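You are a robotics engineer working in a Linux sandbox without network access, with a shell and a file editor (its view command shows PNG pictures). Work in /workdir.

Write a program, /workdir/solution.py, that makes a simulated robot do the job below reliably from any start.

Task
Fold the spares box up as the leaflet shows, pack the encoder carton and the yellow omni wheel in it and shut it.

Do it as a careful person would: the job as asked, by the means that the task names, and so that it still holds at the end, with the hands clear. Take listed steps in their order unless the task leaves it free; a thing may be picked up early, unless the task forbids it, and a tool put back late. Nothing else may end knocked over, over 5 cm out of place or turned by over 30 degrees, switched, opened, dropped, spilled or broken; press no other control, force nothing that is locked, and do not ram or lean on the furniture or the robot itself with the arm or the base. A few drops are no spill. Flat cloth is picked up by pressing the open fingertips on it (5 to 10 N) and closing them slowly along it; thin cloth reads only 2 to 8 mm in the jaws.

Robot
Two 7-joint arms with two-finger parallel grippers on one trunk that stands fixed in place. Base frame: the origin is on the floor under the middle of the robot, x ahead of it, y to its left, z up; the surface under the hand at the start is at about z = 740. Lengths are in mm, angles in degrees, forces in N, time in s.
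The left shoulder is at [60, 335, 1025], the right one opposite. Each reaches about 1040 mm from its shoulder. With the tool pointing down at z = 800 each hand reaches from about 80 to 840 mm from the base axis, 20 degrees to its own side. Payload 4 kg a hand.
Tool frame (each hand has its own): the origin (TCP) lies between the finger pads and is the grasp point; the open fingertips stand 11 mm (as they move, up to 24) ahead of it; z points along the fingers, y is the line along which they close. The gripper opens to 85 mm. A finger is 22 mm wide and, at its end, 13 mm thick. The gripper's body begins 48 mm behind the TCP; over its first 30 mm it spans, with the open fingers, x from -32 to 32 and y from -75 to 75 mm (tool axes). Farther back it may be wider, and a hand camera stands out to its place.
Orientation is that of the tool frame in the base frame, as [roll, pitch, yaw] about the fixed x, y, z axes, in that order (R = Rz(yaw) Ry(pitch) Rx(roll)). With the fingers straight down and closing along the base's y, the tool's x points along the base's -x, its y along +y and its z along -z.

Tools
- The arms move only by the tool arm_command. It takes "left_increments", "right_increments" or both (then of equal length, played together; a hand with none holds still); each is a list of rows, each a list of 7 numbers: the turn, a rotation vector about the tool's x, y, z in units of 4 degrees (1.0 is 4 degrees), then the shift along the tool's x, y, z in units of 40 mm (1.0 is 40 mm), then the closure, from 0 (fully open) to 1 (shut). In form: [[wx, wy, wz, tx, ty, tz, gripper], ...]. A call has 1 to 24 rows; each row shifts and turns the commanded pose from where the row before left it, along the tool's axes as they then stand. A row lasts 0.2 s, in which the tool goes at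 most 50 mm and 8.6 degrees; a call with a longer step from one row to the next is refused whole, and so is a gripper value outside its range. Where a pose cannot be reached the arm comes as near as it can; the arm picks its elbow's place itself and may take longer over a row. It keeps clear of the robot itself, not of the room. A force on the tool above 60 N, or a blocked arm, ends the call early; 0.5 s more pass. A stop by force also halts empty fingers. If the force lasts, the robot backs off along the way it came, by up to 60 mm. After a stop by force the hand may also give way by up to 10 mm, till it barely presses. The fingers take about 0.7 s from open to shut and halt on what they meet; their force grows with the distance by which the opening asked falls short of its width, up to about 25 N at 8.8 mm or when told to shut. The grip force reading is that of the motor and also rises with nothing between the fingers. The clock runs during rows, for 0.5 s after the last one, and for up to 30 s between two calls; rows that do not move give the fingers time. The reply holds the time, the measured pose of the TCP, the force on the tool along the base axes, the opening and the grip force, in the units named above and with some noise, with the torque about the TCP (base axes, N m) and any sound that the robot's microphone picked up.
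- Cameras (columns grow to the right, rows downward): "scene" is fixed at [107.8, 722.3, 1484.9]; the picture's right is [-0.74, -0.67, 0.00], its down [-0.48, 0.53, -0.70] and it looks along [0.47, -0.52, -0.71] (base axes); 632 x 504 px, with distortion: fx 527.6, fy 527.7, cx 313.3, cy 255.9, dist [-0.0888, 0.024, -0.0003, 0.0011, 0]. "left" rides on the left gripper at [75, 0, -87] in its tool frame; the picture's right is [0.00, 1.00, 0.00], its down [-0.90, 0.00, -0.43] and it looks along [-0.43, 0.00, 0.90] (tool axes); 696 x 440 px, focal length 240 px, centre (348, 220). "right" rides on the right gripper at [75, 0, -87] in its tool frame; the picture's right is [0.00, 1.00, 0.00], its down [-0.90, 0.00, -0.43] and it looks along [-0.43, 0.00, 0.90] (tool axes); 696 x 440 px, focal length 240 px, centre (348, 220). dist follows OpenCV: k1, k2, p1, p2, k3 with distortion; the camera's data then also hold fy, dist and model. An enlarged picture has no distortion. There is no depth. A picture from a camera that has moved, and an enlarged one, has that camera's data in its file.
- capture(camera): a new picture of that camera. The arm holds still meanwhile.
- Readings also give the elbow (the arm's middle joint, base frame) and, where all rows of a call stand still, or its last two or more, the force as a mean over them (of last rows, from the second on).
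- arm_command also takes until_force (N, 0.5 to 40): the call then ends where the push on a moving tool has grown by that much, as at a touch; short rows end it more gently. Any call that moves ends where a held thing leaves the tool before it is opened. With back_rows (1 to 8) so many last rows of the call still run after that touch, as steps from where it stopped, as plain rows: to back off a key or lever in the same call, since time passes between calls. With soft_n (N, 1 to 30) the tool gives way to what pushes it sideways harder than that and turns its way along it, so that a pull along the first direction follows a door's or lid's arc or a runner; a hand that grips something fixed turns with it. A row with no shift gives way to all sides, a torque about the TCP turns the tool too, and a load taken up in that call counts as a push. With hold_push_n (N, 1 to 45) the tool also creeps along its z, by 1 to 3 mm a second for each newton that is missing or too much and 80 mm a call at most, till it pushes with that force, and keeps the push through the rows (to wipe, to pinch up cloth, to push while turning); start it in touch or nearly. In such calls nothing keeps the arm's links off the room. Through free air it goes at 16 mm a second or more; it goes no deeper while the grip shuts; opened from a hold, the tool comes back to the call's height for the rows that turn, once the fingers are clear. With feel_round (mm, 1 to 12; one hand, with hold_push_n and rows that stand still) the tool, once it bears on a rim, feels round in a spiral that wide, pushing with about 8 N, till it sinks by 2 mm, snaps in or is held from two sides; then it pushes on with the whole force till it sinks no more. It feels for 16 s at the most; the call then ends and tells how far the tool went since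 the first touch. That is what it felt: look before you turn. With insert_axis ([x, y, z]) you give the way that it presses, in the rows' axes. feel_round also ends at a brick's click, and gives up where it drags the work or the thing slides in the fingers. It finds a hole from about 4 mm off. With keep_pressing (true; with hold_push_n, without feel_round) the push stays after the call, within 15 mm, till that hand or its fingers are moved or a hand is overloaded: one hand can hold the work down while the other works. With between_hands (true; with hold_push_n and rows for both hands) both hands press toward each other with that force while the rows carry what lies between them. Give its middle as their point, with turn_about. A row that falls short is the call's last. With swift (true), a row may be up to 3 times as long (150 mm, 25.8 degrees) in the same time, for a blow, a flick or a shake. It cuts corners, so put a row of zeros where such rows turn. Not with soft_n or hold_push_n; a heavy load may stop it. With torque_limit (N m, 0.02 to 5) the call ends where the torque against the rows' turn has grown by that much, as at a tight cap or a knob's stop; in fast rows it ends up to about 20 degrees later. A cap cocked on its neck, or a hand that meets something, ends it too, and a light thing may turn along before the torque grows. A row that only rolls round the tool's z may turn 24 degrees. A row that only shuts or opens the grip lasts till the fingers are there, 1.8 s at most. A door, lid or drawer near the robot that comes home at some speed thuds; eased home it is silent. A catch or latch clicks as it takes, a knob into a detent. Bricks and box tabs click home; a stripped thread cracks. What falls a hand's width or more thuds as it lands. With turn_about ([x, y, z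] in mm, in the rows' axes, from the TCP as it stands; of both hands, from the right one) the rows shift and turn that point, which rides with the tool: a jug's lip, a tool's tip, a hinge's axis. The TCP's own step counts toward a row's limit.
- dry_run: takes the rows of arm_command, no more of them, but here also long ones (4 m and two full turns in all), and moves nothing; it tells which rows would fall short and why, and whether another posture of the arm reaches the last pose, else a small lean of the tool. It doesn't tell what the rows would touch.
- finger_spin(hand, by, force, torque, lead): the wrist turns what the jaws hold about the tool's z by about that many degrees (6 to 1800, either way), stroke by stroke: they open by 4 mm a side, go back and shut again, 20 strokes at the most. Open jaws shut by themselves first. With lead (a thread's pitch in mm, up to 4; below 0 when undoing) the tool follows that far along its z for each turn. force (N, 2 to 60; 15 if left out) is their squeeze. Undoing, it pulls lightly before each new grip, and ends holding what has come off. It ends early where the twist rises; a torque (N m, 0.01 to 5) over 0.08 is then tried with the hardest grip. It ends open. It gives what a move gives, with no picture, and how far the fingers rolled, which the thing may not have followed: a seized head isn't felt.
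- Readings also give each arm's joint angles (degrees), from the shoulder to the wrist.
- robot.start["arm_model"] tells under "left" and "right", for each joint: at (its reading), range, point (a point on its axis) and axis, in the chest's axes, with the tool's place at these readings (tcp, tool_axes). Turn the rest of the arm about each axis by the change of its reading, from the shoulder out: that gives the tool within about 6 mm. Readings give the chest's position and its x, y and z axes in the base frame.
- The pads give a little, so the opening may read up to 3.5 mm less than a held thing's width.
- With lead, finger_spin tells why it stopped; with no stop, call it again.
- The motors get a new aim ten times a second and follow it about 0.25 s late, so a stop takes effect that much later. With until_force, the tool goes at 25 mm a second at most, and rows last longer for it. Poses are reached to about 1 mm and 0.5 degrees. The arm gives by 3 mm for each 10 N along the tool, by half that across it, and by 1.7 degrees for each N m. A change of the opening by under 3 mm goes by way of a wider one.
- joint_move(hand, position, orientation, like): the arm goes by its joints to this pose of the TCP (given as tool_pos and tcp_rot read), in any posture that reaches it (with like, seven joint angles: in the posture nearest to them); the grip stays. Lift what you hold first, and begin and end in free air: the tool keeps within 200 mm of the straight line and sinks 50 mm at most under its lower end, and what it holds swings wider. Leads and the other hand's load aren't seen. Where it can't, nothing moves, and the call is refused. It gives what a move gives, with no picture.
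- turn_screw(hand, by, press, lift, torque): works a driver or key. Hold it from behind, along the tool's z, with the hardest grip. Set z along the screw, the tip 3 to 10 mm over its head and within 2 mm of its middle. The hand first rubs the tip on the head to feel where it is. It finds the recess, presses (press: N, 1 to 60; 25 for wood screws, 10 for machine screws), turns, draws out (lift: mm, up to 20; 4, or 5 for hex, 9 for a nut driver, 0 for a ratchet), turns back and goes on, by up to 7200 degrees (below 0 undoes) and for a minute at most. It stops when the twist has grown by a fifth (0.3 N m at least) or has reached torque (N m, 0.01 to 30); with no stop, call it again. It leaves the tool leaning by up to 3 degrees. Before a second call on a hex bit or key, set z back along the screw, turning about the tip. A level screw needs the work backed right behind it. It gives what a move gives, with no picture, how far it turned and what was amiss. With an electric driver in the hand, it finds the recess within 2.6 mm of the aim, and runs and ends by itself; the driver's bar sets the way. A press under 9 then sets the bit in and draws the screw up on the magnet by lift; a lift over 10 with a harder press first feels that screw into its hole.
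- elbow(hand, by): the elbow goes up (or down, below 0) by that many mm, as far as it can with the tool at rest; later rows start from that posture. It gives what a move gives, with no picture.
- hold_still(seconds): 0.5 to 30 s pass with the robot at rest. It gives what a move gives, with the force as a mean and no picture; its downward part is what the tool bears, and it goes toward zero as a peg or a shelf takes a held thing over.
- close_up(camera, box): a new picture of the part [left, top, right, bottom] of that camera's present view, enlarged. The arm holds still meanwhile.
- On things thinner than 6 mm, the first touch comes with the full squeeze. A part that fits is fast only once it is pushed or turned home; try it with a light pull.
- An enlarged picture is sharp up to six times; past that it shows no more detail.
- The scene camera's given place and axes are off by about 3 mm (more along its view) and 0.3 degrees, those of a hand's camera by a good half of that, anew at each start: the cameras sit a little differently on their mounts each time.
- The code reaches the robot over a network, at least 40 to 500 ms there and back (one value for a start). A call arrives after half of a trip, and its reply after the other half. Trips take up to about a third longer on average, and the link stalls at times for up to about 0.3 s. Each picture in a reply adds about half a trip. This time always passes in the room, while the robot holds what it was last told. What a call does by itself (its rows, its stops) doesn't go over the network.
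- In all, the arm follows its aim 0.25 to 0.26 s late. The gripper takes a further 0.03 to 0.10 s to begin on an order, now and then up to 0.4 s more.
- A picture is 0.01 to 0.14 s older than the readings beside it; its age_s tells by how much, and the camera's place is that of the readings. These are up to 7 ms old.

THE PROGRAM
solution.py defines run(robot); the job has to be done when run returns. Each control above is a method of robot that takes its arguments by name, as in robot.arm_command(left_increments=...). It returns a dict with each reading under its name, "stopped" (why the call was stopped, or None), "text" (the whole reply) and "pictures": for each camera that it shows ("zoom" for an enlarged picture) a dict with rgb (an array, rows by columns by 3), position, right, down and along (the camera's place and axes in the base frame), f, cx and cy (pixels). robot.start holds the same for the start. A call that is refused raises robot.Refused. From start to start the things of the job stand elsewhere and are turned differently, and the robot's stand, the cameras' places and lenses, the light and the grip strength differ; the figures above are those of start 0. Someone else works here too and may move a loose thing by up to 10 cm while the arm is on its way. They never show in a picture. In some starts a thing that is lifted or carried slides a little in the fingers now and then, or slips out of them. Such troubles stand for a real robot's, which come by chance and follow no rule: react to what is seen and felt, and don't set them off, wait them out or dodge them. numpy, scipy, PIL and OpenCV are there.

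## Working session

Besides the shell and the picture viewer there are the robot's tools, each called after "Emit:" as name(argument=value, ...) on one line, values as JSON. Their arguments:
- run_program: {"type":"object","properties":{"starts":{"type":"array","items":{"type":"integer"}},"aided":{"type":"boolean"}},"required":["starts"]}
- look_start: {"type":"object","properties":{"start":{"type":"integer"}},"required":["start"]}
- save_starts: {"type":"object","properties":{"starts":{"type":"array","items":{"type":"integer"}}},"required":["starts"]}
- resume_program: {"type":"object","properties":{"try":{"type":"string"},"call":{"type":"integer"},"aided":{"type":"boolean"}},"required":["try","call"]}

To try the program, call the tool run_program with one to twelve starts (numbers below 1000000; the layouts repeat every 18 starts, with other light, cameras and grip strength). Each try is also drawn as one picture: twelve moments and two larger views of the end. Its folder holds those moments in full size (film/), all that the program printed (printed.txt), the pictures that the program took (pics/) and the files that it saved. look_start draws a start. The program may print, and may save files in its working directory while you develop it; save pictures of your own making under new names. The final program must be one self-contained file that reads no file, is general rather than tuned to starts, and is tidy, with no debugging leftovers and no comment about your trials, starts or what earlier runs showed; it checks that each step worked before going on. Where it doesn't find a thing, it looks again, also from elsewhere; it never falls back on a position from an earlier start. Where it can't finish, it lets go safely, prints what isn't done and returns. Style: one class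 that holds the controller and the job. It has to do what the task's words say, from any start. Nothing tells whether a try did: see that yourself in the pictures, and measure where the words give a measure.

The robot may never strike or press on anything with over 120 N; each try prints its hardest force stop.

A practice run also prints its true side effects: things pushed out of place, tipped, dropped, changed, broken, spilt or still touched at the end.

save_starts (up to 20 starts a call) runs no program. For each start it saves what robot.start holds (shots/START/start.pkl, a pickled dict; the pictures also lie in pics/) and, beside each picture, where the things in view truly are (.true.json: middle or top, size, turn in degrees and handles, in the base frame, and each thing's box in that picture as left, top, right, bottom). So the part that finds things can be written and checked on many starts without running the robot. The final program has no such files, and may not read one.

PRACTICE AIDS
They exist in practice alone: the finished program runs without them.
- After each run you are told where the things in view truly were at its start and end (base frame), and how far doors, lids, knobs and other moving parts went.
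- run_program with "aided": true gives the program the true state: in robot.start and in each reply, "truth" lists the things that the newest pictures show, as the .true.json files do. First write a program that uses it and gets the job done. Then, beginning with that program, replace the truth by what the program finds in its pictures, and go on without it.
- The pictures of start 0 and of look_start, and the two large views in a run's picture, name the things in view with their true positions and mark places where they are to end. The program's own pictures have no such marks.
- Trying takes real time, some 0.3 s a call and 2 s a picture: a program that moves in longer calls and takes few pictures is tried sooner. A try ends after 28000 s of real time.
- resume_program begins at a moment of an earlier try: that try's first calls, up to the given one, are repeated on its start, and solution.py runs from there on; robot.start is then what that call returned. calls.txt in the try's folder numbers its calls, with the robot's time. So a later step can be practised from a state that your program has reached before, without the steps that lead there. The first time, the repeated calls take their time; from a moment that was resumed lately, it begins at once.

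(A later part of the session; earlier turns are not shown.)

```bash
cd /workdir && sed -n 840,1260p dev/main.py
```

```text
                   (110, 90)]
            self.move(hand, [self.pose((su * u, -15, z), -90, (8 * su, 0)) for u, z in way], 30)
            self.state['side', su] = 88
        self.look(hand, 0, -125)
        return min(self.state['side', 1], self.state['side', -1]) > 82

    @staticmethod
    def inner_wall_point(front, roll, r):
        """(v, z) on the inner wall's outer face, r from its hinge; `roll` is its angle to the front wall."""
        along = 47 * cs(front) + 7 * cs(front + 0.62 * roll) + r * cs(front + roll) + 1.5 * cs(front + roll - 90)
        return (-56.5, CARD / 2) + along * (-1, 1)

    def look_at_front(self):
        """The curled wall hides much of the outline, so a small shift of the box in this view is not believed."""
        before = self.box_pose()
        self.look(self.front_hand, 70, -30, poses=[dict(front=front, top=0.6 * roll, inner=0.4 * roll)
                                                   for front in range(0, 91, 15) for roll in range(0, 181, 30)])
        if moved(before, self.box_pose()) < 12:
            self.state.update(zip(POSE, before))

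    def fork(self, v, z, width=44, lean=0):
        """The front hand with the tip of its outer finger at (v, z), the other finger toward the box."""
        return self.pose((0, v, z), 0, (0, -lean), width, -90)

    def crease_front(self, attempt):
        """Curls the inner wall up, grips it and raises the front wall by it; both spring half way back."""
        hand, point, fork = self.front_hand, self.inner_wall_point, self.fork
        self.hold_tray()
        # the edge rises so steeply that the front wall lifts too; then the crease next to that wall gives way first
        lift = [(85, 1.5), (85, 4.5), (86, 9), (87, 15), (87, 23), (84, 33), (79, 42), (74, 45), (69, 47)]
        if self.state['top'] + self.state['inner'] > 10:
            self.move(hand, [fork(-168, z, lean=12) for z in (120, 3)])
        elif not self.break_crease(hand, 'top', (0, -56.5), 100, 0, lift, [(77, 43), (87, 36), (96, 25)], 20):
            self.look_at_front()
            return False
        under_edge = [(-158, 2), (-151, 3)] + [point(front, roll, 46) + (3.4, -15) for front, roll in
                                               ((1, 30), (2, 40), (3, 50), (3, 61), (3, 72))]
        self.move(hand, [fork(v, z, lean=12) for v, z in under_edge]
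                  + [fork(*point(2, 82, 34), lean=8), fork(*point(2, 88, 12), 30), STAY], 10)
        self.move(hand, [fork(*point(2, 88, 12), width) for width in (20, 10, 0)] + [STAY] * 2)

        def gripping(front, lean, squash=0):
            """The inner wall leans that far toward the box; `squash` pushes it toward the front wall's hinge."""
            v, z = point(front, 90 + lean - front, 12) + (1.5 + squash, 0)
            return fork(v, z, 0, -lean)

        self.move(hand, [gripping(5, lean, lean / 4) for lean in range(5, 31, 5)] + [STAY] * 3)
        self.move(hand, [gripping(5, 30, 3)] + [gripping(front, 30) for front in range(12, 69, 8)] + [STAY] * 2, 10)
        self.move(hand, [(None, None, 12), (None, None, 24)] + [fork(*point(front, 60, 12), 30, 10 - 0.6 * front)
                                                                for front in (56, 42, 28)] + [fork(-112, 110, 30)], 20)
        self.look_at_front()
        return self.state['front'] > 18

    def close_front(self):
        """One finger backs the front wall while the other rolls the inner wall down against it."""
        hand, fork = self.front_hand, self.fork
        self.move(hand, [fork(-150, 110, 38, 30), fork(-150, 39, 38, 45), fork(-115, 39, 38, 45)])
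        self.move(hand, [fork(-61, 39, 38, 45), STAY], 10)
        self.move(hand, [fork(-61, 39, 38, lean) for lean in range(40, -1, -5)] + [STAY] * 2)
        self.move(hand, [fork(-61, 21, 38)] + [STAY] * 2, 5)
        self.move(hand, [fork(-60, 5, 35)] + [STAY] * 2, 5)
        for _ in range(3):
            # the fingers rise as they close, or their friction would wedge the tabs on the floor
            self.move(hand, [fork(-59.5, z, width) for z, width in ((4.5, 32), (6, 28), (8, 24), (11, 20), (14, 14))]
                      + [STAY] * 3)
            closed = self.readings[hand + '_width'] < 23
            if closed:
                break
            self.move(hand, [fork(-59.5, z, 35) for z in (14, 14, 4.5)])
        if closed:
            self.move(hand, [fork(-56.5, 14, 5), STAY, STAY])
            self.move(hand, [STAY] * 8, hold_push_n=40)
            self.take_aim(hand)
        self.move(hand, [(None, None, 30 if closed else 50), STAY, STAY, self.raised(hand, 125)[:2] + (None,)], 30)
        self.take_aim(hand)
        return closed

    def lock_front(self, attempt):
        """Closes the double wall and presses on it till both tabs click into their slots."""
        hand = self.front_hand
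        self.hold_tray()
        if self.clicks < 2 and self.close_front() and self.clicks < 2:
            self.move(hand, [self.pose((0, -51, z), 0) for z in (80, 80, 56)])
            for z in range(50, 31, -3):
                if self.clicks < 2:
                    self.move(hand, [self.pose((0, -51, z), 0), STAY, STAY])
        if self.clicks < 2:
            self.look_at_front()
            return False
        self.state.update(LOCKED)
        self.bent = [name for name in self.bent if name not in LOCKED]
        self.look(hand, 70, -30)
        return True

    def fold_wing(self, attempt, su):
        name = ('wing', su)
        self.hold(self.front_hand, -15 * su, 111)
        self.fold_panel(self.lid_hand, name, (77 * su, 172), 39, 90, 166 + 3 * attempt, 16 - 6 * su + 10 * attempt)
        self.look(self.lid_hand, 0, 265, [name])
        return self.state[name] > 89

    def fold_flap(self, attempt):
        """The flap is creased only so far that it stays springy: that is what keeps the lid shut."""
        self.hold(self.front_hand, 0, 115, lean=35)
        self.fold_panel(self.lid_hand, 'flap', (0, 206.5), 38.5, 0, 98 + 6 * attempt, 0)
        self.look(self.lid_hand, 60, 290, ['flap'])
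        return self.state['flap'] > 38

    @staticmethod
    def lid_point(back, lid, r, flap=None):
        """(v, z) on the outer face of the lid, or of its flap, r from that panel's hinge."""
        point, angle = (56.5, CARD / 2) + 47 * cs(back), back + lid
        if flap is not None:
            point, angle = point + 103 * cs(angle), angle + flap
        return point + r * cs(angle) + CARD / 2 * cs(angle - 90)

    def behind_lid(self, v, z):
        return self.pose((0, v, z), 90, (0, 32), x=-11)

    def round_back(self, r, angle):
        return self.behind_lid(*(56.5, CARD / 2) + r * cs(angle))

    def raise_back(self, attempt):
        hand = self.lid_hand
        self.hold(self.front_hand, 0, 22, push=15, lean=35)

        def under_flap(angle, flap):
            return self.behind_lid(*self.lid_point(angle, 0.87 * angle, 20, flap))

        self.move(hand, [self.behind_lid(255, self.clear_z), self.behind_lid(255, 60), self.behind_lid(245, 17)])
        self.move(hand, [under_flap(angle, 58) for angle in (0, 4, 10, 17, 24, 32)] + [STAY] * 4, 20)
        self.move(hand, [under_flap(angle, 52) for angle in (22, 12, 4)]
                  + [self.behind_lid(240, 45), self.round_back(165, 6)], 25)
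        self.move(hand, [self.round_back(145, 7), self.round_back(138, 12)]
                  + [self.round_back(134, angle) for angle in (20, 30, 40, 50, 60, 70, 80, 87)] + [STAY] * 4, 20)
        self.move(hand, [self.round_back(135, angle) for angle in (75, 62, 50, 33)]
                  + [self.round_back(175, 30), self.behind_lid(220, 160)], 25)
        self.clear_z = 175
        self.state.update(back=36, lid=1)
        self.let_go()
        self.look(self.front_hand, 0, -40, ['back', 'lid'], z=0)
        return self.state['back'] + self.state['lid'] > 25

    # --------------------------------------------------------------- packing

    def search(self, name, hand):
        """Looks for a good from above its last place, then over the whole table."""
        self.rise(hand, 260)
        views = [self.shoot(hand)] if name in self.goods else []
        if not views or self.find_good(views[0], name) is None:
            views = self.survey()
        finds = [(self.find_good(view, name), view['position'][:2]) for view in views]
        finds = [(np.linalg.norm(found[:2] - eye), tuple(found)) for found, eye in finds if found is not None]
        if not finds:
            raise Trouble(f'the {name} is not to be seen')
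        self.goods[name] = np.array(min(finds)[1])

    def grip_azimuth(self, name, hand):
        good = self.goods[name]
        if name == CARTON:
            return SIDE[hand] * 40 + wrap(good[2] - SIDE[hand] * 40, 180)
        azimuths = SIDE[hand] * np.arange(-45, 121, 15)
        fingers = good[:2] + np.array([-55, 55])[:, None, None] * cs(azimuths + 90).T
        return azimuths[(np.minimum(lookup(self.room, fingers).min(0), 35) - abs(azimuths - SIDE[hand] * 90) / 10).argmax()]

    def pick(self, name, hand):
        """Grips a good and lifts it a little; returns the grip's azimuth."""
        self.rise(hand)
        for _ in range(8):
            x, y, turn, _ = self.goods[name]
            azimuth = self.grip_azimuth(name, hand)
            self.move(hand, [self.upright(x, y, z, azimuth) for z in (self.clear_z - 20, 55)])
            found = self.find_good(self.shoot(hand), name)
            if found is None:
                self.search(name, hand)
                continue
            self.goods[name] = found
            if np.linalg.norm(found[:2] - (x, y)) > 15:
                continue
            if name == CARTON:
                azimuth += wrap(found[2] - azimuth, 180)
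            size = GOODS[name][1]
            position, axes, _ = self.upright(*found[:2], 4, azimuth, size)
            self.move(hand, [(position + (0, 0, 22), axes, min(size + 30, OPEN))], 15)
            if not self.move(hand, [(position, axes, None)], until_force=6)['stopped']:
                self.move(hand, [(position, axes, 0)] + [STAY] * 4)
                self.carrying = True
                try:
                    self.move(hand, [(position + (0, 0, 15), axes, 0), STAY], 10)
                    if self.readings[hand + '_width'] > 12:
                        return azimuth
                except Trouble:
                    pass
            self.release(hand, OPEN)
        raise Trouble(f'the {name} cannot be picked up')

    def release(self, hand, width):
        self.carrying = False
        self.move(hand, [(None, None, width), STAY, STAY])
        self.move(hand, [self.raised(hand, self.aim[hand][0][2] - self.table + 25)], 15)
        self.rise(hand)

    def carry(self, name, hand, way, down):
        """Carries the gripped good along a way and sets it down; tells whether it stayed in the fingers."""
        grip = self.readings[hand + '_width']
        try:
            self.move(hand, way, 25)
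            if self.readings[hand + '_width'] > 12:
                self.move(hand, [down], until_force=4)
                self.release(hand, min(grip + 6, OPEN))
                return True
        except Trouble:
            pass
        self.release(hand, OPEN)
        self.goods[name][:2] = self.aim[hand][0][:2]
        return False

    def set_aside(self, name, hand, spot):
        self.stand_aside(self.other(hand))
        azimuth = self.pick(name, hand)
        x, y = self.goods[name][:2]
        line = np.linspace((x, y), spot, 20)
        z = 20 if lookup(self.room, line).min() > 45 and (self.goods_gaps(line) < 40).sum() == 1 else 65
        size = GOODS[name][1]
        way = [self.upright(*xy, height, azimuth, size)[:2] + (0,) for xy, height in
               (((x, y), z), (spot, z), (spot, 14), (spot, 4))]
        self.carry(name, hand, way[:-1], way[-1])
        self.search(name, hand)

    def in_tray(self, name):
        u, v = self.in_box(self.goods[name][:2])
        return abs(u) < 62 and abs(v - 2) < 32

    def look_inside(self, hand, names):
        view = self.look(hand, 0, 40 * self.outward(hand), z=0)
        for name in names:
            found = self.find_good(view, name, CARD)
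            if found is None:
                self.search(name, hand)
            else:
                self.goods[name] = found

    def pack(self, attempt, name, u):
        """Brings a good into the tray at (u, 2)."""
        if name not in self.goods:
            self.search(name, self.front_hand)
        hand = 'left' if self.goods[name][1] > self.state['y'] else 'right'
        self.stand_aside(self.other(hand))
        self.pick(name, hand)
        size, over = GOODS[name][1], 150 if hand == self.lid_hand else 70
        way = [self.pose((u, 2, z), 90 * self.outward(hand), width=size)[:2] + (0,) for z in (over, 58, 20, 6.5)]
        self.carry(name, hand, [self.raised(hand, over + tip_ahead(size))] + way[:-1], way[-1])
        self.look_inside(hand, [name])
        return self.in_tray(name)

    def push_carton_aside(self, attempt):
        """Slides the carton to the far side, a finger behind it and one outside the wall, to leave room."""
        hand = min(SIDE, key=lambda hand: np.linalg.norm(self.in_box(self.aim[hand][0][:2])))
        v = np.clip(self.in_box(self.goods[CARTON][:2])[1], -12, 16)

        def astride(u, z, width=OPEN):
            return self.pose((u, v, z), 90 * self.outward(hand), width=width, pad=0)

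        self.move(hand, [astride(92, 160), astride(92, 30), astride(82.5, 30)])
        if not self.move(hand, [astride(82.5, 13)], until_force=4)['stopped']:
            self.move(hand, [astride(83.5, 13, width) for width in (80, 75, 70, 65, 60, 56, 56, 56)])
        self.move(hand, [astride(87, 15, max(self.aim[hand][2], 64)), STAY, astride(88, 70, max(self.aim[hand][2], 64))], 20)
        self.look_inside(hand, [CARTON])
        return self.in_box(self.goods[CARTON][:2])[0] > 44

    # -------------------------------------------------------------- shutting

    def lower_lid(self, most_force):
        """One hand lowers the lid while the other steadies the box and then tucks the flap in."""
        hand, helper, point = self.lid_hand, self.front_hand, self.lid_point

        def in_front(v, z, lean=25):
            return self.pose((0, v, z), -90, (0, -lean), x=-11)

        def on_flap(lid, flap):
            return in_front(*point(90, lid, 28, flap))

        def on_lid(lid, camera=90):
            return self.pose((0, *point(90, lid, 80) + 11 * abs(cs(lid + 32)[0]) * cs(lid) - (2, 0)), camera, (0, 32))

        def spreading(width, lean, r):
            return self.pose((0, *point(90, 58, r)), 0, (0, lean), width, -90)

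        def spanning(lid, z=38):
            """One finger on the lid and the other behind the back wall."""
            span = (58.3, z) - point(90, lid, 72)
            return self.pose((0, 58.3, z), 0, (0, np.degrees(np.arctan2(-span[1], span[0]))), np.hypot(*span), 90)

        def together(way, helper_way):
            self.move_both({hand: way + [STAY] * 2, helper: helper_way + [STAY] * 2}, 20)
            if np.linalg.norm(self.force(hand)) > most_force:
                raise Trouble('the lid meets something')

        def shifted(pose, v, z, wider=0):
            return pose[0] + self.box_frame()[1] @ (0, v, z), pose[1], pose[2] + wider

        steady = [in_front(-70, 46, 38), in_front(-58.5, 44, 38)]
        self.move_both({hand: [self.raised(hand, self.clear_z), self.behind_lid(220, 160)],
                        helper: [self.raised(helper, self.clear_z), in_front(-80, 120, 38)]})
        if self.state['lid'] < 20:
            self.move_both({hand: [self.round_back(175, 30), self.round_back(135, 30)], helper: steady}, 30)
            together([self.round_back(135, angle) for angle in (42, 55, 65, 75, 85, 92)], [])
            together([on_lid(lid) for lid in (12, 25, 35, 45, 52, 58)], [])
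            together([on_lid(58, camera=0)] + [spreading(width, 29, 76) for width in (10, 25, 40, 55, 70, OPEN)]
                     + [spreading(OPEN, 36, 72), spanning(58)], [])
        else:
            self.move_both({hand: [shifted(spanning(58), 100, z) for z in (100, 0)], helper: steady})
            together([spanning(58)], [])
        if self.state['lid'] < 72:
            together([], [in_front(-85, 50, 38), in_front(-92, 95, 30), in_front(-75, 112), in_front(-50, 112)])
            together([], [on_flap(58, 50), on_flap(58, 60), on_flap(59, 70)])
            together([spanning(lid) for lid in (59, 61, 62, 63)],
                     [on_flap(60, 81), on_flap(61, 92), on_flap(62, 105), on_flap(63, 120)])
            together([spanning(lid) for lid in (66, 70, 74)],
                     [in_front(-36, 62), in_front(-38, 58), in_front(-40, 56.5)])
            together([spanning(78, 36), spanning(85, 33)], [in_front(-48, 58), in_front(-65, 62)])
        together([spanning(85, 33), spanning(90, 31)] + [STAY] * 8, [])
        self.move(hand, [shifted(self.aim[hand], v, z, 6) for v, z in ((4, 15), (30, 110))], 10)
        self.move(helper, [in_front(-100, 130)], 20)

    def shut(self, attempt):
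        """Shuts the lid, then feels how high its front edge stands and looks that no inside shows."""
        hand = self.front_hand
        try:
            self.lower_lid(10 + 8 * attempt)
        except Trouble:
            self.draw_back()
        self.stand_aside(self.lid_hand)
        self.move(hand, [self.raised(hand, self.clear_z), self.pose((0, -60, 160), -90, width=OPEN)])
        view = self.shoot(hand)
        origin, axes = self.box_frame()
        opening = np.array(list(product(range(-65, 66, 5), range(-40, 46, 5), [50]))) @ axes.T + origin
        columns, rows = self.project(view, opening).astype(int).T
        if np.mean(view['brown'][rows, columns]) > 0.2:
            self.measure(view, poses=[dict(back=back, lid=lid, flap=60)
                                      for back, lid in product(range(40, 91, 10), range(0, 61, 10))])
            return False
        self.move(hand, [self.pose((0, -30, z), -90) for z in (150, 125)])
        self.move(hand, [self.pose((0, -30, z), -90) for z in (65, 47)], 30, until_force=1.5)
        height = self.pad_tip(hand, 0)[2]
        self.rise(hand)
        self.state['lid'] = 90 - np.degrees(np.arctan((height - 50) / 86))
        return height < 55

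    # --------------------------------------------------------------- the job

    def fold_sides(self):
        for su in (-1, 1):
            self.repeat(self.fold_side, su, tries=4)

    def fold_ears(self):
        for sv, su in product((-1, 1), (1, -1)):
            self.repeat(self.fold_ear, su, sv)

    def fold_front(self):
        self.repeat(self.square_sides)
        self.repeat(self.crease_front)
        self.repeat(self.lock_front, tries=4)

    def fold_lid(self):
        for su in (1, -1):
            self.repeat(self.fold_wing, su, tries=4)
        self.repeat(self.fold_flap, tries=4)

    def fold_back(self):
        self.repeat(self.raise_back)

    def pack_carton(self):
        self.repeat(self.pack, CARTON, 24, tries=5)
        self.repeat(self.push_carton_aside)

    def pack_wheel(self):
        self.repeat(self.pack, WHEEL, -21, tries=5)

    def shut_box(self):
        self.repeat(self.shut)

    def steps(self):
        return [('laying the blank out', self.lay_out), ('folding the sides up', self.fold_sides),
                ('folding the ears in', self.fold_ears), ('locking the front wall', self.fold_front),
                ('folding the wings and the flap', self.fold_lid), ('raising the back wall', self.fold_back),
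                ('packing the carton', self.pack_carton), ('packing the wheel', self.pack_wheel),
                ('shutting the box', self.shut_box)]

    def finish(self):
        """Lets go of everything and takes both hands away."""
        try:
            self.carrying = False
            self.draw_back()
            for hand in SIDE:
                self.stand_aside(hand)
        except (Trouble, self.robot.Refused) as trouble:
            print(f'The hands could not be taken right away: {trouble}.')

    def run(self):
        steps = self.steps()
        try:
            while steps:
                steps[0][1]()
                steps.pop(0)
            print('The box is folded, packed and shut.')
        except (Trouble, self.robot.Refused) as trouble:
            print(f'Stopped: {trouble}. Not done: {", ".join(name for name, _ in steps)}.')
        self.finish()


def run(robot):
    BoxPacker(robot).run()
```

```bash
cd /workdir && cat dev/hook.py dev/build.py; cat dev/ed.py; ls runs/059_start10; cut -c1-260 runs/059_start10/log.txt | head -150
```

```text
# ---- development hook ----
import pickle, base64, zlib, time as _time, traceback as _tb
np.set_printoptions(precision=1, suppress=True, linewidth=200)
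LOG=open('log.txt','w')
def log(*a): print(*a,file=LOG,flush=True)
def short(n): return n if isinstance(n,str) else n[0][0].upper()+''.join('+-'[k<0] for k in n[1:])
def caller(): return next(f.name for f in _tb.extract_stack()[::-1] if f.name not in ('caller','call','move','move_both','together','<listcomp>'))
class Dev(BoxPacker):
    def __init__(s,robot):
        s.cam0={k:v for k,v in robot.start['pictures'].get('scene',{}).items() if k!='rgb'}; s.T={}; s.n=0; s.keep(robot.start); super().__init__(robot)
    def keep(s,r):
        for t in r.get('truth') or []: s.T[t['name'].replace('spares box ','')]=dict(t,t=s.n)
    def call(s,tool,**k):
        r=super().call(tool,**k); s.n+=1; s.keep(r)
        extra=[l[:150] for l in r['text'].split('\n') if l and not l.startswith(('left_','right_','time','chest','left joints','right joints','stops so far','picture'))]
        if extra and tool!='capture' and not ('left the tool' in extra[0] and not s.carrying): log('   !!',s.n,r['time'],extra)
        if tool=='arm_command':
            f={h[0]:r.get(h+'_mean force',r[h+'_wrist_force']) for h in SIDE if h+'_increments' in k}
            print(s.n,r['time'],caller(),*[f"{h} {np.round(s.box_frame()[1].T@v,1)}" for h,v in f.items()],*[r[h+'_width'] for h in SIDE if h[0] in f],*[f"hold {r[h+'_wrist_force'][2]:.0f}" for h in SIDE if s.held and s.held[0]==h],file=FLOG,flush=True)
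            fn=caller()
            if fn in TRACE:
                h=[h for h in SIDE if h+'_increments' in k][0]
                for c in TRACE_CAMS:
                    c={'own':h,'other':s.other(h)}.get(c,c)
                    if c=='zoom':
                        p=s.scene_px(s.box_frame()[0]+(0,0,30)); q=s.robot.close_up(camera='scene',box=[int(x) for x in (*(p-(70,55)),*(p+(70,55)))])
                    else: q=s.robot.capture(camera=c)
                    s.n+=1; s.keep(q)
                b=s.T['spares box']; e=s.in_box(np.array(b['centre'][:2],float))
                log('  ',s.n,fn,'F',np.round(s.box_frame()[1].T@f[h[0]],0),'w',r[h+'_width'],'tip',s.pad_tip(h,90),'box',e,' '.join(f"{short(n)}={s.true(n)['now']:.0f}" for n in TRACE[fn] if s.true(n) and s.true(n)['t']>s.n-len(TRACE_CAMS)))
        return r
    def move_both(s,ways,*a,**k):
        r=super().move_both(ways,*a,**k)
        for h in ways:
            p,R=s.measured(h); a=s.aim[h]
            print(s.n,h,caller(),int(ways[h][-1] is STAY),*np.round(p-a[0],2),*np.round(Rotation.from_matrix(R@a[1].T).as_rotvec(degrees=True),2),round(float(np.linalg.norm(r[h+'_wrist_force'])),1),file=ELOG,flush=True)
        return r
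    def take_aim(s,h,width=None):
        if h in s.aim: print(s.n,h,'SYNC',0,*np.round(s.measured(h)[0]-s.aim[h][0],2),0,0,0,0,file=ELOG,flush=True)
        super().take_aim(h,width)
    def shoot(s,h):
        v=super().shoot(h); p,R=s.measured(h); a=s.aim[h]
        print(s.n,h,'SHOT',0,*np.round(p-a[0],2),*np.round(Rotation.from_matrix(R@a[1].T).as_rotvec(degrees=True),2),0,file=ELOG,flush=True); return v
    def scene_px(s,p):
        c=s.cam0; q=np.array([c['right'],c['down'],c['along']])@(p-c['position']); return q[:2]/q[2]*c['f']+(c['cx'],c['cy'])
    def true(s,n):
        lr=lambda su:'right' if su*s.flip>0 else 'left'
        k={'front':'front wall','top':'wall top','inner':'inner wall','back':'back wall','lid':'lid','flap':'lid flap'}.get(n) or \
          {'side':'%s side','wing':'%s lid wing','ear':'%s '+('back' if n[-1]>0 else 'front')+' ear'}[n[0]]%lr(n[1])
        return s.T.get(k)
    def report(s,tag,names=()):
        out=f"{s.n} {s.readings['time']:.0f}s {tag} {s.box_pose()}"
        b=s.T.get('spares box')
        if b: out+=f" err {np.array([s.state['x']-b['centre'][0],s.state['y']-b['centre'][1],wrap(s.state['heading']-90-b['yaw'])])}"+('' if b['t']==s.n else '?')
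        for n in s.bent:
            t=s.true(n); d=t and t['t']==s.n
            if n in names or (d and n[0]!='ear' and abs(t['now']-s.state[n])>7): out+=f" {short(n)}={s.state[n]:.0f}"+(f"/{t['now']:.0f}" if d else '')
        log(out)
    def measure(s,view,panels=(),poses=()):
        try: super().measure(view,panels,poses)
        finally: s.report(f'look {s.mismatch(view):.2f}',[*panels,*(poses[0] if poses else ())]); s.dump(view)
    def shut(s,a):
        r=super().shut(a); log(s.n,'shut',r,round(s.state['lid']),{n:s.true(n) and s.true(n)['now'] for n in ('back','lid','flap')}); return r
    def dump(s,view):
        d=s.render(view,s.state,(0,0,696,440),1); im=view['rgb'][...,::-1].copy()
        im[cv2.morphologyEx(d,cv2.MORPH_GRADIENT,np.ones((2,2)))>0]=(255,0,0); cv2.imwrite(f'fit{s.n:03d}.png',im)
        pickle.dump({k:v for k,v in vars(s).items() if k in('state','flip','bent','table_colour','table')},open(f'state{s.n:03d}.pkl','wb'))
    def find_flat(s,h): super().find_flat(h); s.report('flat')
    def calibrate(s): super().calibrate(); s.report('cal'); log('   ',np.array([s.state[k] for k in MOUNT]))
    def plan(s): w=super().plan(); log(s.n,'plan',w[0],w[len(w)//2],w[-1],f'{s.spot_cost(w[-1]):.1f}'); return w
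    def find_good(s,view,name,z=0):
        f=super().find_good(view,name,z); t=s.T.get(name) or s.T.get('yellow '+name)
        if view['position'][2]<1100: log(s.n,name,f,t and (t['centre'],t['yaw']),f is not None and s.in_box(f[:2]))
        return f
    def repeat(s,step,*a,**k):
        def st(i,*a):
            if i: log('RETRY',step.__name__,a,i)
            try: return step(i,*a)
            except Trouble as t: log('TROUBLE',s.n,step.__name__,t); raise
        super().repeat(st,*a,**k)
    def steps(s):
        def wrapped(k,f):
            def g():
                log(f'== step {k} {f.__name__} from call {s.n}')
                pickle.dump({a:v for a,v in vars(s).items() if a not in('robot','readings')},open(f'step{k}.pkl','wb')); f()
            return g
        return [(n,wrapped(k,f)) for k,(n,f) in enumerate(super().steps())][FIRST:LAST]
ELOG=open('errors.txt','w'); FLOG=open('forces.txt','w')
FIRST,LAST,SAVED=0,9,None
TRACE={}; TRACE_CAMS=['own']
def run(robot):
    d=Dev(robot)
    if SAVED and robot.start['time']>0:
        c=[pickle.loads(zlib.decompress(base64.b64decode(x))) for x in SAVED]
        vars(d).update(min(c,key=lambda v:sum(np.linalg.norm(v['aim'][h][0]-robot.start[h+'_tool_pos']) for h in SIDE)))
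    elif SAVED: globals()['FIRST']=0
    d.run(); log('cpu',_time.process_time())
import sys,glob,base64,zlib,pickle,os
# build.py [last step]  |  build.py last 'run glob' first   (resume);  dev/extra.py is appended if env X is set
a=sys.argv[1:]; s=open('dev/main.py').read()+open('dev/hook.py').read()
if a: s+=f'LAST={a[0]}\n'
if len(a)>1:
    saved=[]
    for g in a[1].split(','):
      for f in sorted(glob.glob(f'runs/{g}/step{a[2]}.pkl')):
        b=open(f,'rb').read(); saved.append(base64.b64encode(zlib.compress(b))); print(f.split('/')[1],pickle.loads(b)['n'],end='; ')
    s+=f'FIRST={a[2]}\nSAVED={saved!r}\n'
if os.environ.get('X'): s+=os.environ['X']+'\n'
open('solution.py','w').write(s); compile(s,'s','exec')
def edit(pairs,f='dev/main.py'):
    s=open(f).read()
    for a,b in pairs:
        if isinstance(a,tuple):
            i=s.index(a[0]); j=s.index(a[1],i); s=s[:i]+b+s[j:]
        else:
            assert s.count(a)==1,(s.count(a),a); s=s.replace(a,b)
    open(f,'w').write(s)
calls.txt
errors.txt
film
film.png
fit035.png
fit043.png
fit055.png
fit063.png
fit073.png
fit078.png
fit087.png
fit092.png
fit101.png
fit108.png
fit122.png
fit158.png
fit194.png
fit214.png
forces.txt
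log.txt
pics
printed.txt
solution.py
state035.pkl
state043.pkl
state055.pkl
state063.pkl
state073.pkl
state078.pkl
state087.pkl
state092.pkl
state101.pkl
state108.pkl
state122.pkl
state158.pkl
state194.pkl
state214.pkl
step0.pkl
step1.pkl
step2.pkl
step3.pkl
== step 0 lay_out from call 0
10 plan [477.8  18.9 284.4] [483.9   9.5 277.2] [490.   0. 270.] 0.6
13 42s flat [477.6  16.4 284.6] err [-0.4 -2.6 -0.4]
19 53s flat [489.9  -4.3 269.4] err [-1.1 -1.3  0.4]
19 plan [489.9  -4.3 269.4] [489.9  -4.3 269.4] [489.9  -4.3 269.4] 0.7
25 63s cal [490.4  -3.8 269.3] err [-0.6 -0.8  0.3]
    [ 0.   0.7 -1.6 -0.  -0.3  0.   0.  -0.6 -2.2  0.1 -0.1  0.1]
== step 1 fold_sides from call 25
   30 break_crease F [-0. -0.  0.] w 85.3 tip [-53.9 -33.8  13.7] box [ 0.6 -1.8] front=0 top=-0 inner=-0
   32 break_crease F [-9. -2.  2.] w 85.7 tip [-27.1 -36.   30.6] box [ 7.6 -2.9] front=0 top=-0 inner=-0
   34 break_crease F [0. 1. 0.] w 85.1 tip [-53.7 -35.8  17.8] box [ 7.6 -2.9] front=0 top=-0 inner=-0
35 82s look 0.02 [498.1  -2.4 268.3] err [ 0.1 -1.4  0.3]
   37 break_crease F [-1.  0. -0.] w 45.5 tip [-135.6  -34.7    2.8] box [-0.1 -1.4] front=0 top=-0 inner=-0
43 99s look 0.02 [498.1  -2.9 268.4] err [ 0.1 -1.9  0.4] S-=89/88 E--=-21/-22 E-+=-24/-22
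   50 break_crease F [ 1. -0.  0.] w 84.9 tip [139.1 -34.7   8.7] box [-1.1 -0.9] front=0 top=-0 inner=-0
   52 break_crease F [ 8. -2.  3.] w 85.8 tip [ 27.7 -37.6  34.5] box [-3.2 -2.8] front=0 top=-0 inner=-0
   54 break_crease F [-0.  0.  0.] w 84.8 tip [138.3 -34.7  11.9] box [-3.2 -2.8] front=0 top=-0 inner=-0
55 116s look 0.02 [494.4  -1.4 269.5] err [-0.6 -1.4  0.5]
   57 break_crease F [ 0. -1.  0.] w 44.9 tip [ 92.7 -34.9  12.2] box [ 0.6 -1.4] front=0 top=-0 inner=-0
63 135s look 0.02 [494.8  -1.4 269.1] err [-0.2 -1.4  0.1] S+=86/85 E+-=-13/-12 E++=-13/-12
== step 2 fold_ears from call 63
73 158s look 0.01 [494.8  -1.7 269.1] err [-1.2 -1.7  0.1] E+-=82/84
78 171s look 0.02 [495.1  -2.4 269.1] err [-0.9 -2.4  0.1] E--=84/86
87 193s look 0.02 [495.4  -1.  269. ] err [ 0.4 -1.   0. ] E++=87/85
92 207s look 0.01 [496.3  -1.3 268.8] err [ 0.3 -1.3 -0.2] E-+=88/86
== step 3 fold_front from call 92
101 228s look 0.02 [495.8  -0.8 269.1] err [-0.2 -0.8  0.1]
   103 break_crease F [-1. -0.  0.] w 85.1 tip [  1.4 -80.5  13.1] box [ 0.1 -1.8] front=0 top=0 inner=-0
   105 break_crease F [ 1. -5.  3.] w 85.4 tip [  0.3 -43.1  54.9] box [ 0.2 -0.8] front=5 top=45 inner=14
   107 break_crease F [-0.  1.  1.] w 85.1 tip [ -0.2 -81.1  18.8] box [ 0.2 -0.8] front=0 top=20 inner=2
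108 240s look 0.01 [495.5  -2.4 269.1] err [-0.5 -2.4  0.1]
   110 break_crease F [-1. -0. -1.] w 45.1 tip [   0.7 -119.2   12.6] box [ 0.4 -2.4] front=0 top=20 inner=2
   112 crease_front F [ 0. -2.  2.] w 30.8 tip [ -0.3 -80.3  23. ] box [ 1.4 -2.4] front=4 top=73 inner=10
   114 crease_front F [-0.  3.  1.] w 3.2 tip [  -1.1 -105.9   21.1] box [ 1.4 -2.4] front=3 top=75 inner=11
   116 crease_front F [-0. -6.  1.] w 2.8 tip [ -0.7 -96.2  22.7] box [ 1.4 -2.4] front=8 top=105 inner=8
   118 crease_front F [-1. -1. -3.] w 3.2 tip [ -0.6 -65.6  61.3] box [ 1.4 -2.4] front=69 top=50 inner=1
   120 crease_front F [ 0. -1.  1.] w 30.4 tip [ -1.2 -83.4 110.5] box [ 1.4 -2.4] front=31 top=54 inner=2
122 261s look 0.02 [496.8  -2.8 269.2] err [-0.2 -2.8  0.2] front=28/31 top=33 inner=27/2
   124 close_front F [ 0. -1.  0.] w 37.7 tip [ -0.5 -88.3  65.4] box [ 1.4 -2.4] front=40 top=68 inner=4
   126 close_front F [ 1. -3.  2.] w 38.6 tip [ -0.2 -34.4  66.9] box [ 1.4 -2.4] front=87 top=58 inner=3
   128 close_front F [-1. -3.  3.] w 38.6 tip [ -1.  -22.2  41.5] box [ 1.4 -3.4] front=91 top=93 inner=9
   130 close_front F [-2. -3.  8.] w 40.4 tip [ -0.6 -21.2  26.8] box [ 1.4 -3.4] front=91 top=99 inner=27
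   132 close_front F [ 1. -3.  7.] w 36.6 tip [  1.2 -24.    9.7] box [ 1.4 -3.4] front=90 top=98 inner=44
   134 close_front F [ 5.  0. -4.] w 20.6 tip [  0.9 -40.3  13.4] box [ 1.4 -3.4] front=88 top=85 inner=79
   136 close_front F [ 3.  1. -3.] w 18.2 tip [  0.7 -42.6  13.7] box [ 1.4 -3.4] front=89 top=79 inner=89
   138 close_front F [-4. -5. 24.] w 17.4 tip [  2.2 -43.6   1.9] box [ 1.4 -3.4] front=89 top=76 inner=94
   140 close_front F [-1.  1.  0.] w 29.9 tip [ -0.3 -38.4  82.5] box [ 1.4 -3.4] front=52 top=55 inner=50
   142 lock_front F [ 0. -0.  1.] w 0.0 tip [ -0.4 -50.   54.8] box [ 1.4 -3.4] front=52 top=61 inner=55
   144 lock_front F [-1.  1.  4.] w 0.0 tip [  0.4 -49.2  51.6] box [ 1.4 -3.4] front=52 top=61 inner=58
   146 lock_front F [-1.  1.  5.] w 0.0 tip [  0.4 -48.4  49.8] box [ 1.4 -3.4] front=53 top=62 inner=60
   148 lock_front F [-3. -0. 10.] w 0.0 tip [  0.4 -48.3  49.5] box [ 1.4 -3.4] front=53 top=61 inner=60
   150 lock_front F [-4. -1. 15.] w 0.0 tip [  0.5 -47.9  49.1] box [ 1.4 -3.4] front=54 top=58 inner=63
   152 lock_front F [-5. -1. 20.] w 0.0 tip [  0.5 -47.4  48.8] box [ 1.4 -3.4] front=55 top=56 inner=66
   154 lock_front F [-7. -2. 24.] w 0.0 tip [  0.7 -46.9  48.2] box [ 1.4 -3.4] front=56 top=54 inner=68
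   156 lock_front F [-7. -1. 27.] w 0.0 tip [  0.8 -46.4  48.1] box [ 1.4 -3.4] front=57 top=53 inner=69
158 297s look 0.03 [497.   -2.1 269.2] err [-1.  -3.1  0.2] front=38/52 top=75/55 inner=53/50
RETRY lock_front () 1
   160 close_front F [ 1.  0. -0.] w 37.9 tip [ -1.6 -89.2  67.2] box [ 2.4 -3.4] front=51 top=55 inner=50
   162 close_front F [-1. -2.  0.] w 38.5 tip [  0.7 -33.   66.4] box [ 2.4 -3.4] front=89 top=54 inner=50
   164 close_front F [-1. -2. -0.] w 38.5 tip [ -0.1 -22.5  38.9] box [ 2.4 -3.4] front=90 top=59 inner=54
   166 close_front F [ 1. -3.  4.] w 38.8 tip [  1.8 -22.3  24.1] box [ 2.4 -3.4] front=90 top=69 inner=61
   168 close_front F [ 1. -4.  5.] w 36.2 tip [  1.9 -25.2   7.1] box [ 2.4 -3.4] front=90 top=76 inner=67
   170 close_front F [ 3. -2. -2.] w 17.9 tip [  1.6 -43.1  11.3] box [ 2.4 -3.4] front=89 top=77 inner=92
   172 close_front F [ 2. -3.  0.] w 13.9 tip [  1.6 -46.8  13.2] box [ 2.4 -3.4] front=89 top=71 inner=103
   174 close_front F [ -5. -10.  25.] w 11.0 tip [  2.7 -49.9   1.6] box [ 2.4 -3.4] front=90 top=70 inner=108
   176 close_front F [-0. -0.  0.] w 29.6 tip [  1.4 -38.1  79.6] box [ 2.4 -3.4] front=90 top=70 inner=107
   178 lock_front F [-0.  0. -0.] w 0.0 tip [ -0.5 -51.6  55.8] box [ 2.4 -3.4] front=90 top=70 inner=107
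   180 lock_front F [-1. -1.  3.] w 0.0 tip [ -0.3 -51.4  50.5] box [ 2.4 -3.4] front=90 top=70 inner=107
   182 lock_front F [-2. -2.  9.] w 0.0 tip [ -0.2 -51.3  49.7] box [ 2.4 -3.4] front=90 top=70 inner=107
   184 lock_front F [-3. -2. 12.] w 0.0 tip [ -0.2 -51.2  49.5] box [ 2.4 -3.4] front=90 top=70 inner=107
   186 lock_front F [-4. -3. 17.] w 0.0 tip [ -0.1 -51.1  49.3] box [ 2.4 -3.4] front=90 top=70 inner=107
   188 lock_front F [-6. -4. 23.] w 0.0 tip [ -0.1 -51.   49.2] box [ 2.4 -3.4] front=90 top=70 inner=107
   190 lock_front F [-7. -4. 27.] w 0.0 tip [  0.1 -50.7  49. ] box [ 2.4 -3.4] front=90 top=70 inner=107
   192 lock_front F [-8. -5. 32.] w 0.0 tip [  0.2 -50.2  48.9] box [ 2.4 -3.4] front=90 top=69 inner=108
194 335s look 0.02 [497.9  -1.7 269.1] err [-0.1 -2.7  0.1] front=89/90 top=111/70 inner=71/107
RETRY lock_front () 2
   196 close_front F [-0.  1. -0.] w 37.9 tip [ -1.7 -89.1  67.8] box [ 2.4 -3.4] front=90 top=70 inner=107
   198 close_front F [-0. -0. -0.] w 37.9 tip [ -2.3 -34.9  65.5] box [ 2.4 -3.4] front=90 top=70 inner=107
   200 close_front F [ 0. -1.  1.] w 38.5 tip [ -0.  -23.1  40.9] box [ 2.4 -3.4] front=90 top=70 inner=107
   202 close_front F [-0. -0.  0.] w 37.9 tip [ -1.1 -24.   21.7] box [ 2.4 -3.4] front=90 top=70 inner=107
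   204 close_front F [ 0. -3.  1.] w 35.6 tip [ -0.1 -25.4   6. ] box [ 2.4 -3.4] front=90 top=70 inner=106
   206 close_front F [ 1. -4. -2.] w 14.3 tip [ -1.1 -47.   11.6] box [ 2.4 -3.4] front=90 top=70 inner=106
   208 close_front F [ 1. -4.  0.] w 10.4 tip [ -1.4 -51.   11.8] box [ 2.4 -3.4] front=90 top=70 inner=109
   !! 209 356.0 ['heard: click, click']
   210 close_front F [ -6. -10.  27.] w 9.3 tip [  0.4 -51.5   1.6] box [ 2.4 -3.4] front=90 top=81 inner=99
   212 close_front F [1. 1. 0.] w 30.1 tip [ -1.6 -38.3  79.6] box [ 2.4 -3.4] front=89 top=81 inner=98
214 361s look 0.02 [498.5   0.2 268.9] err [ 0.5 -0.8 -0.1]
cpu 46.671544342
```

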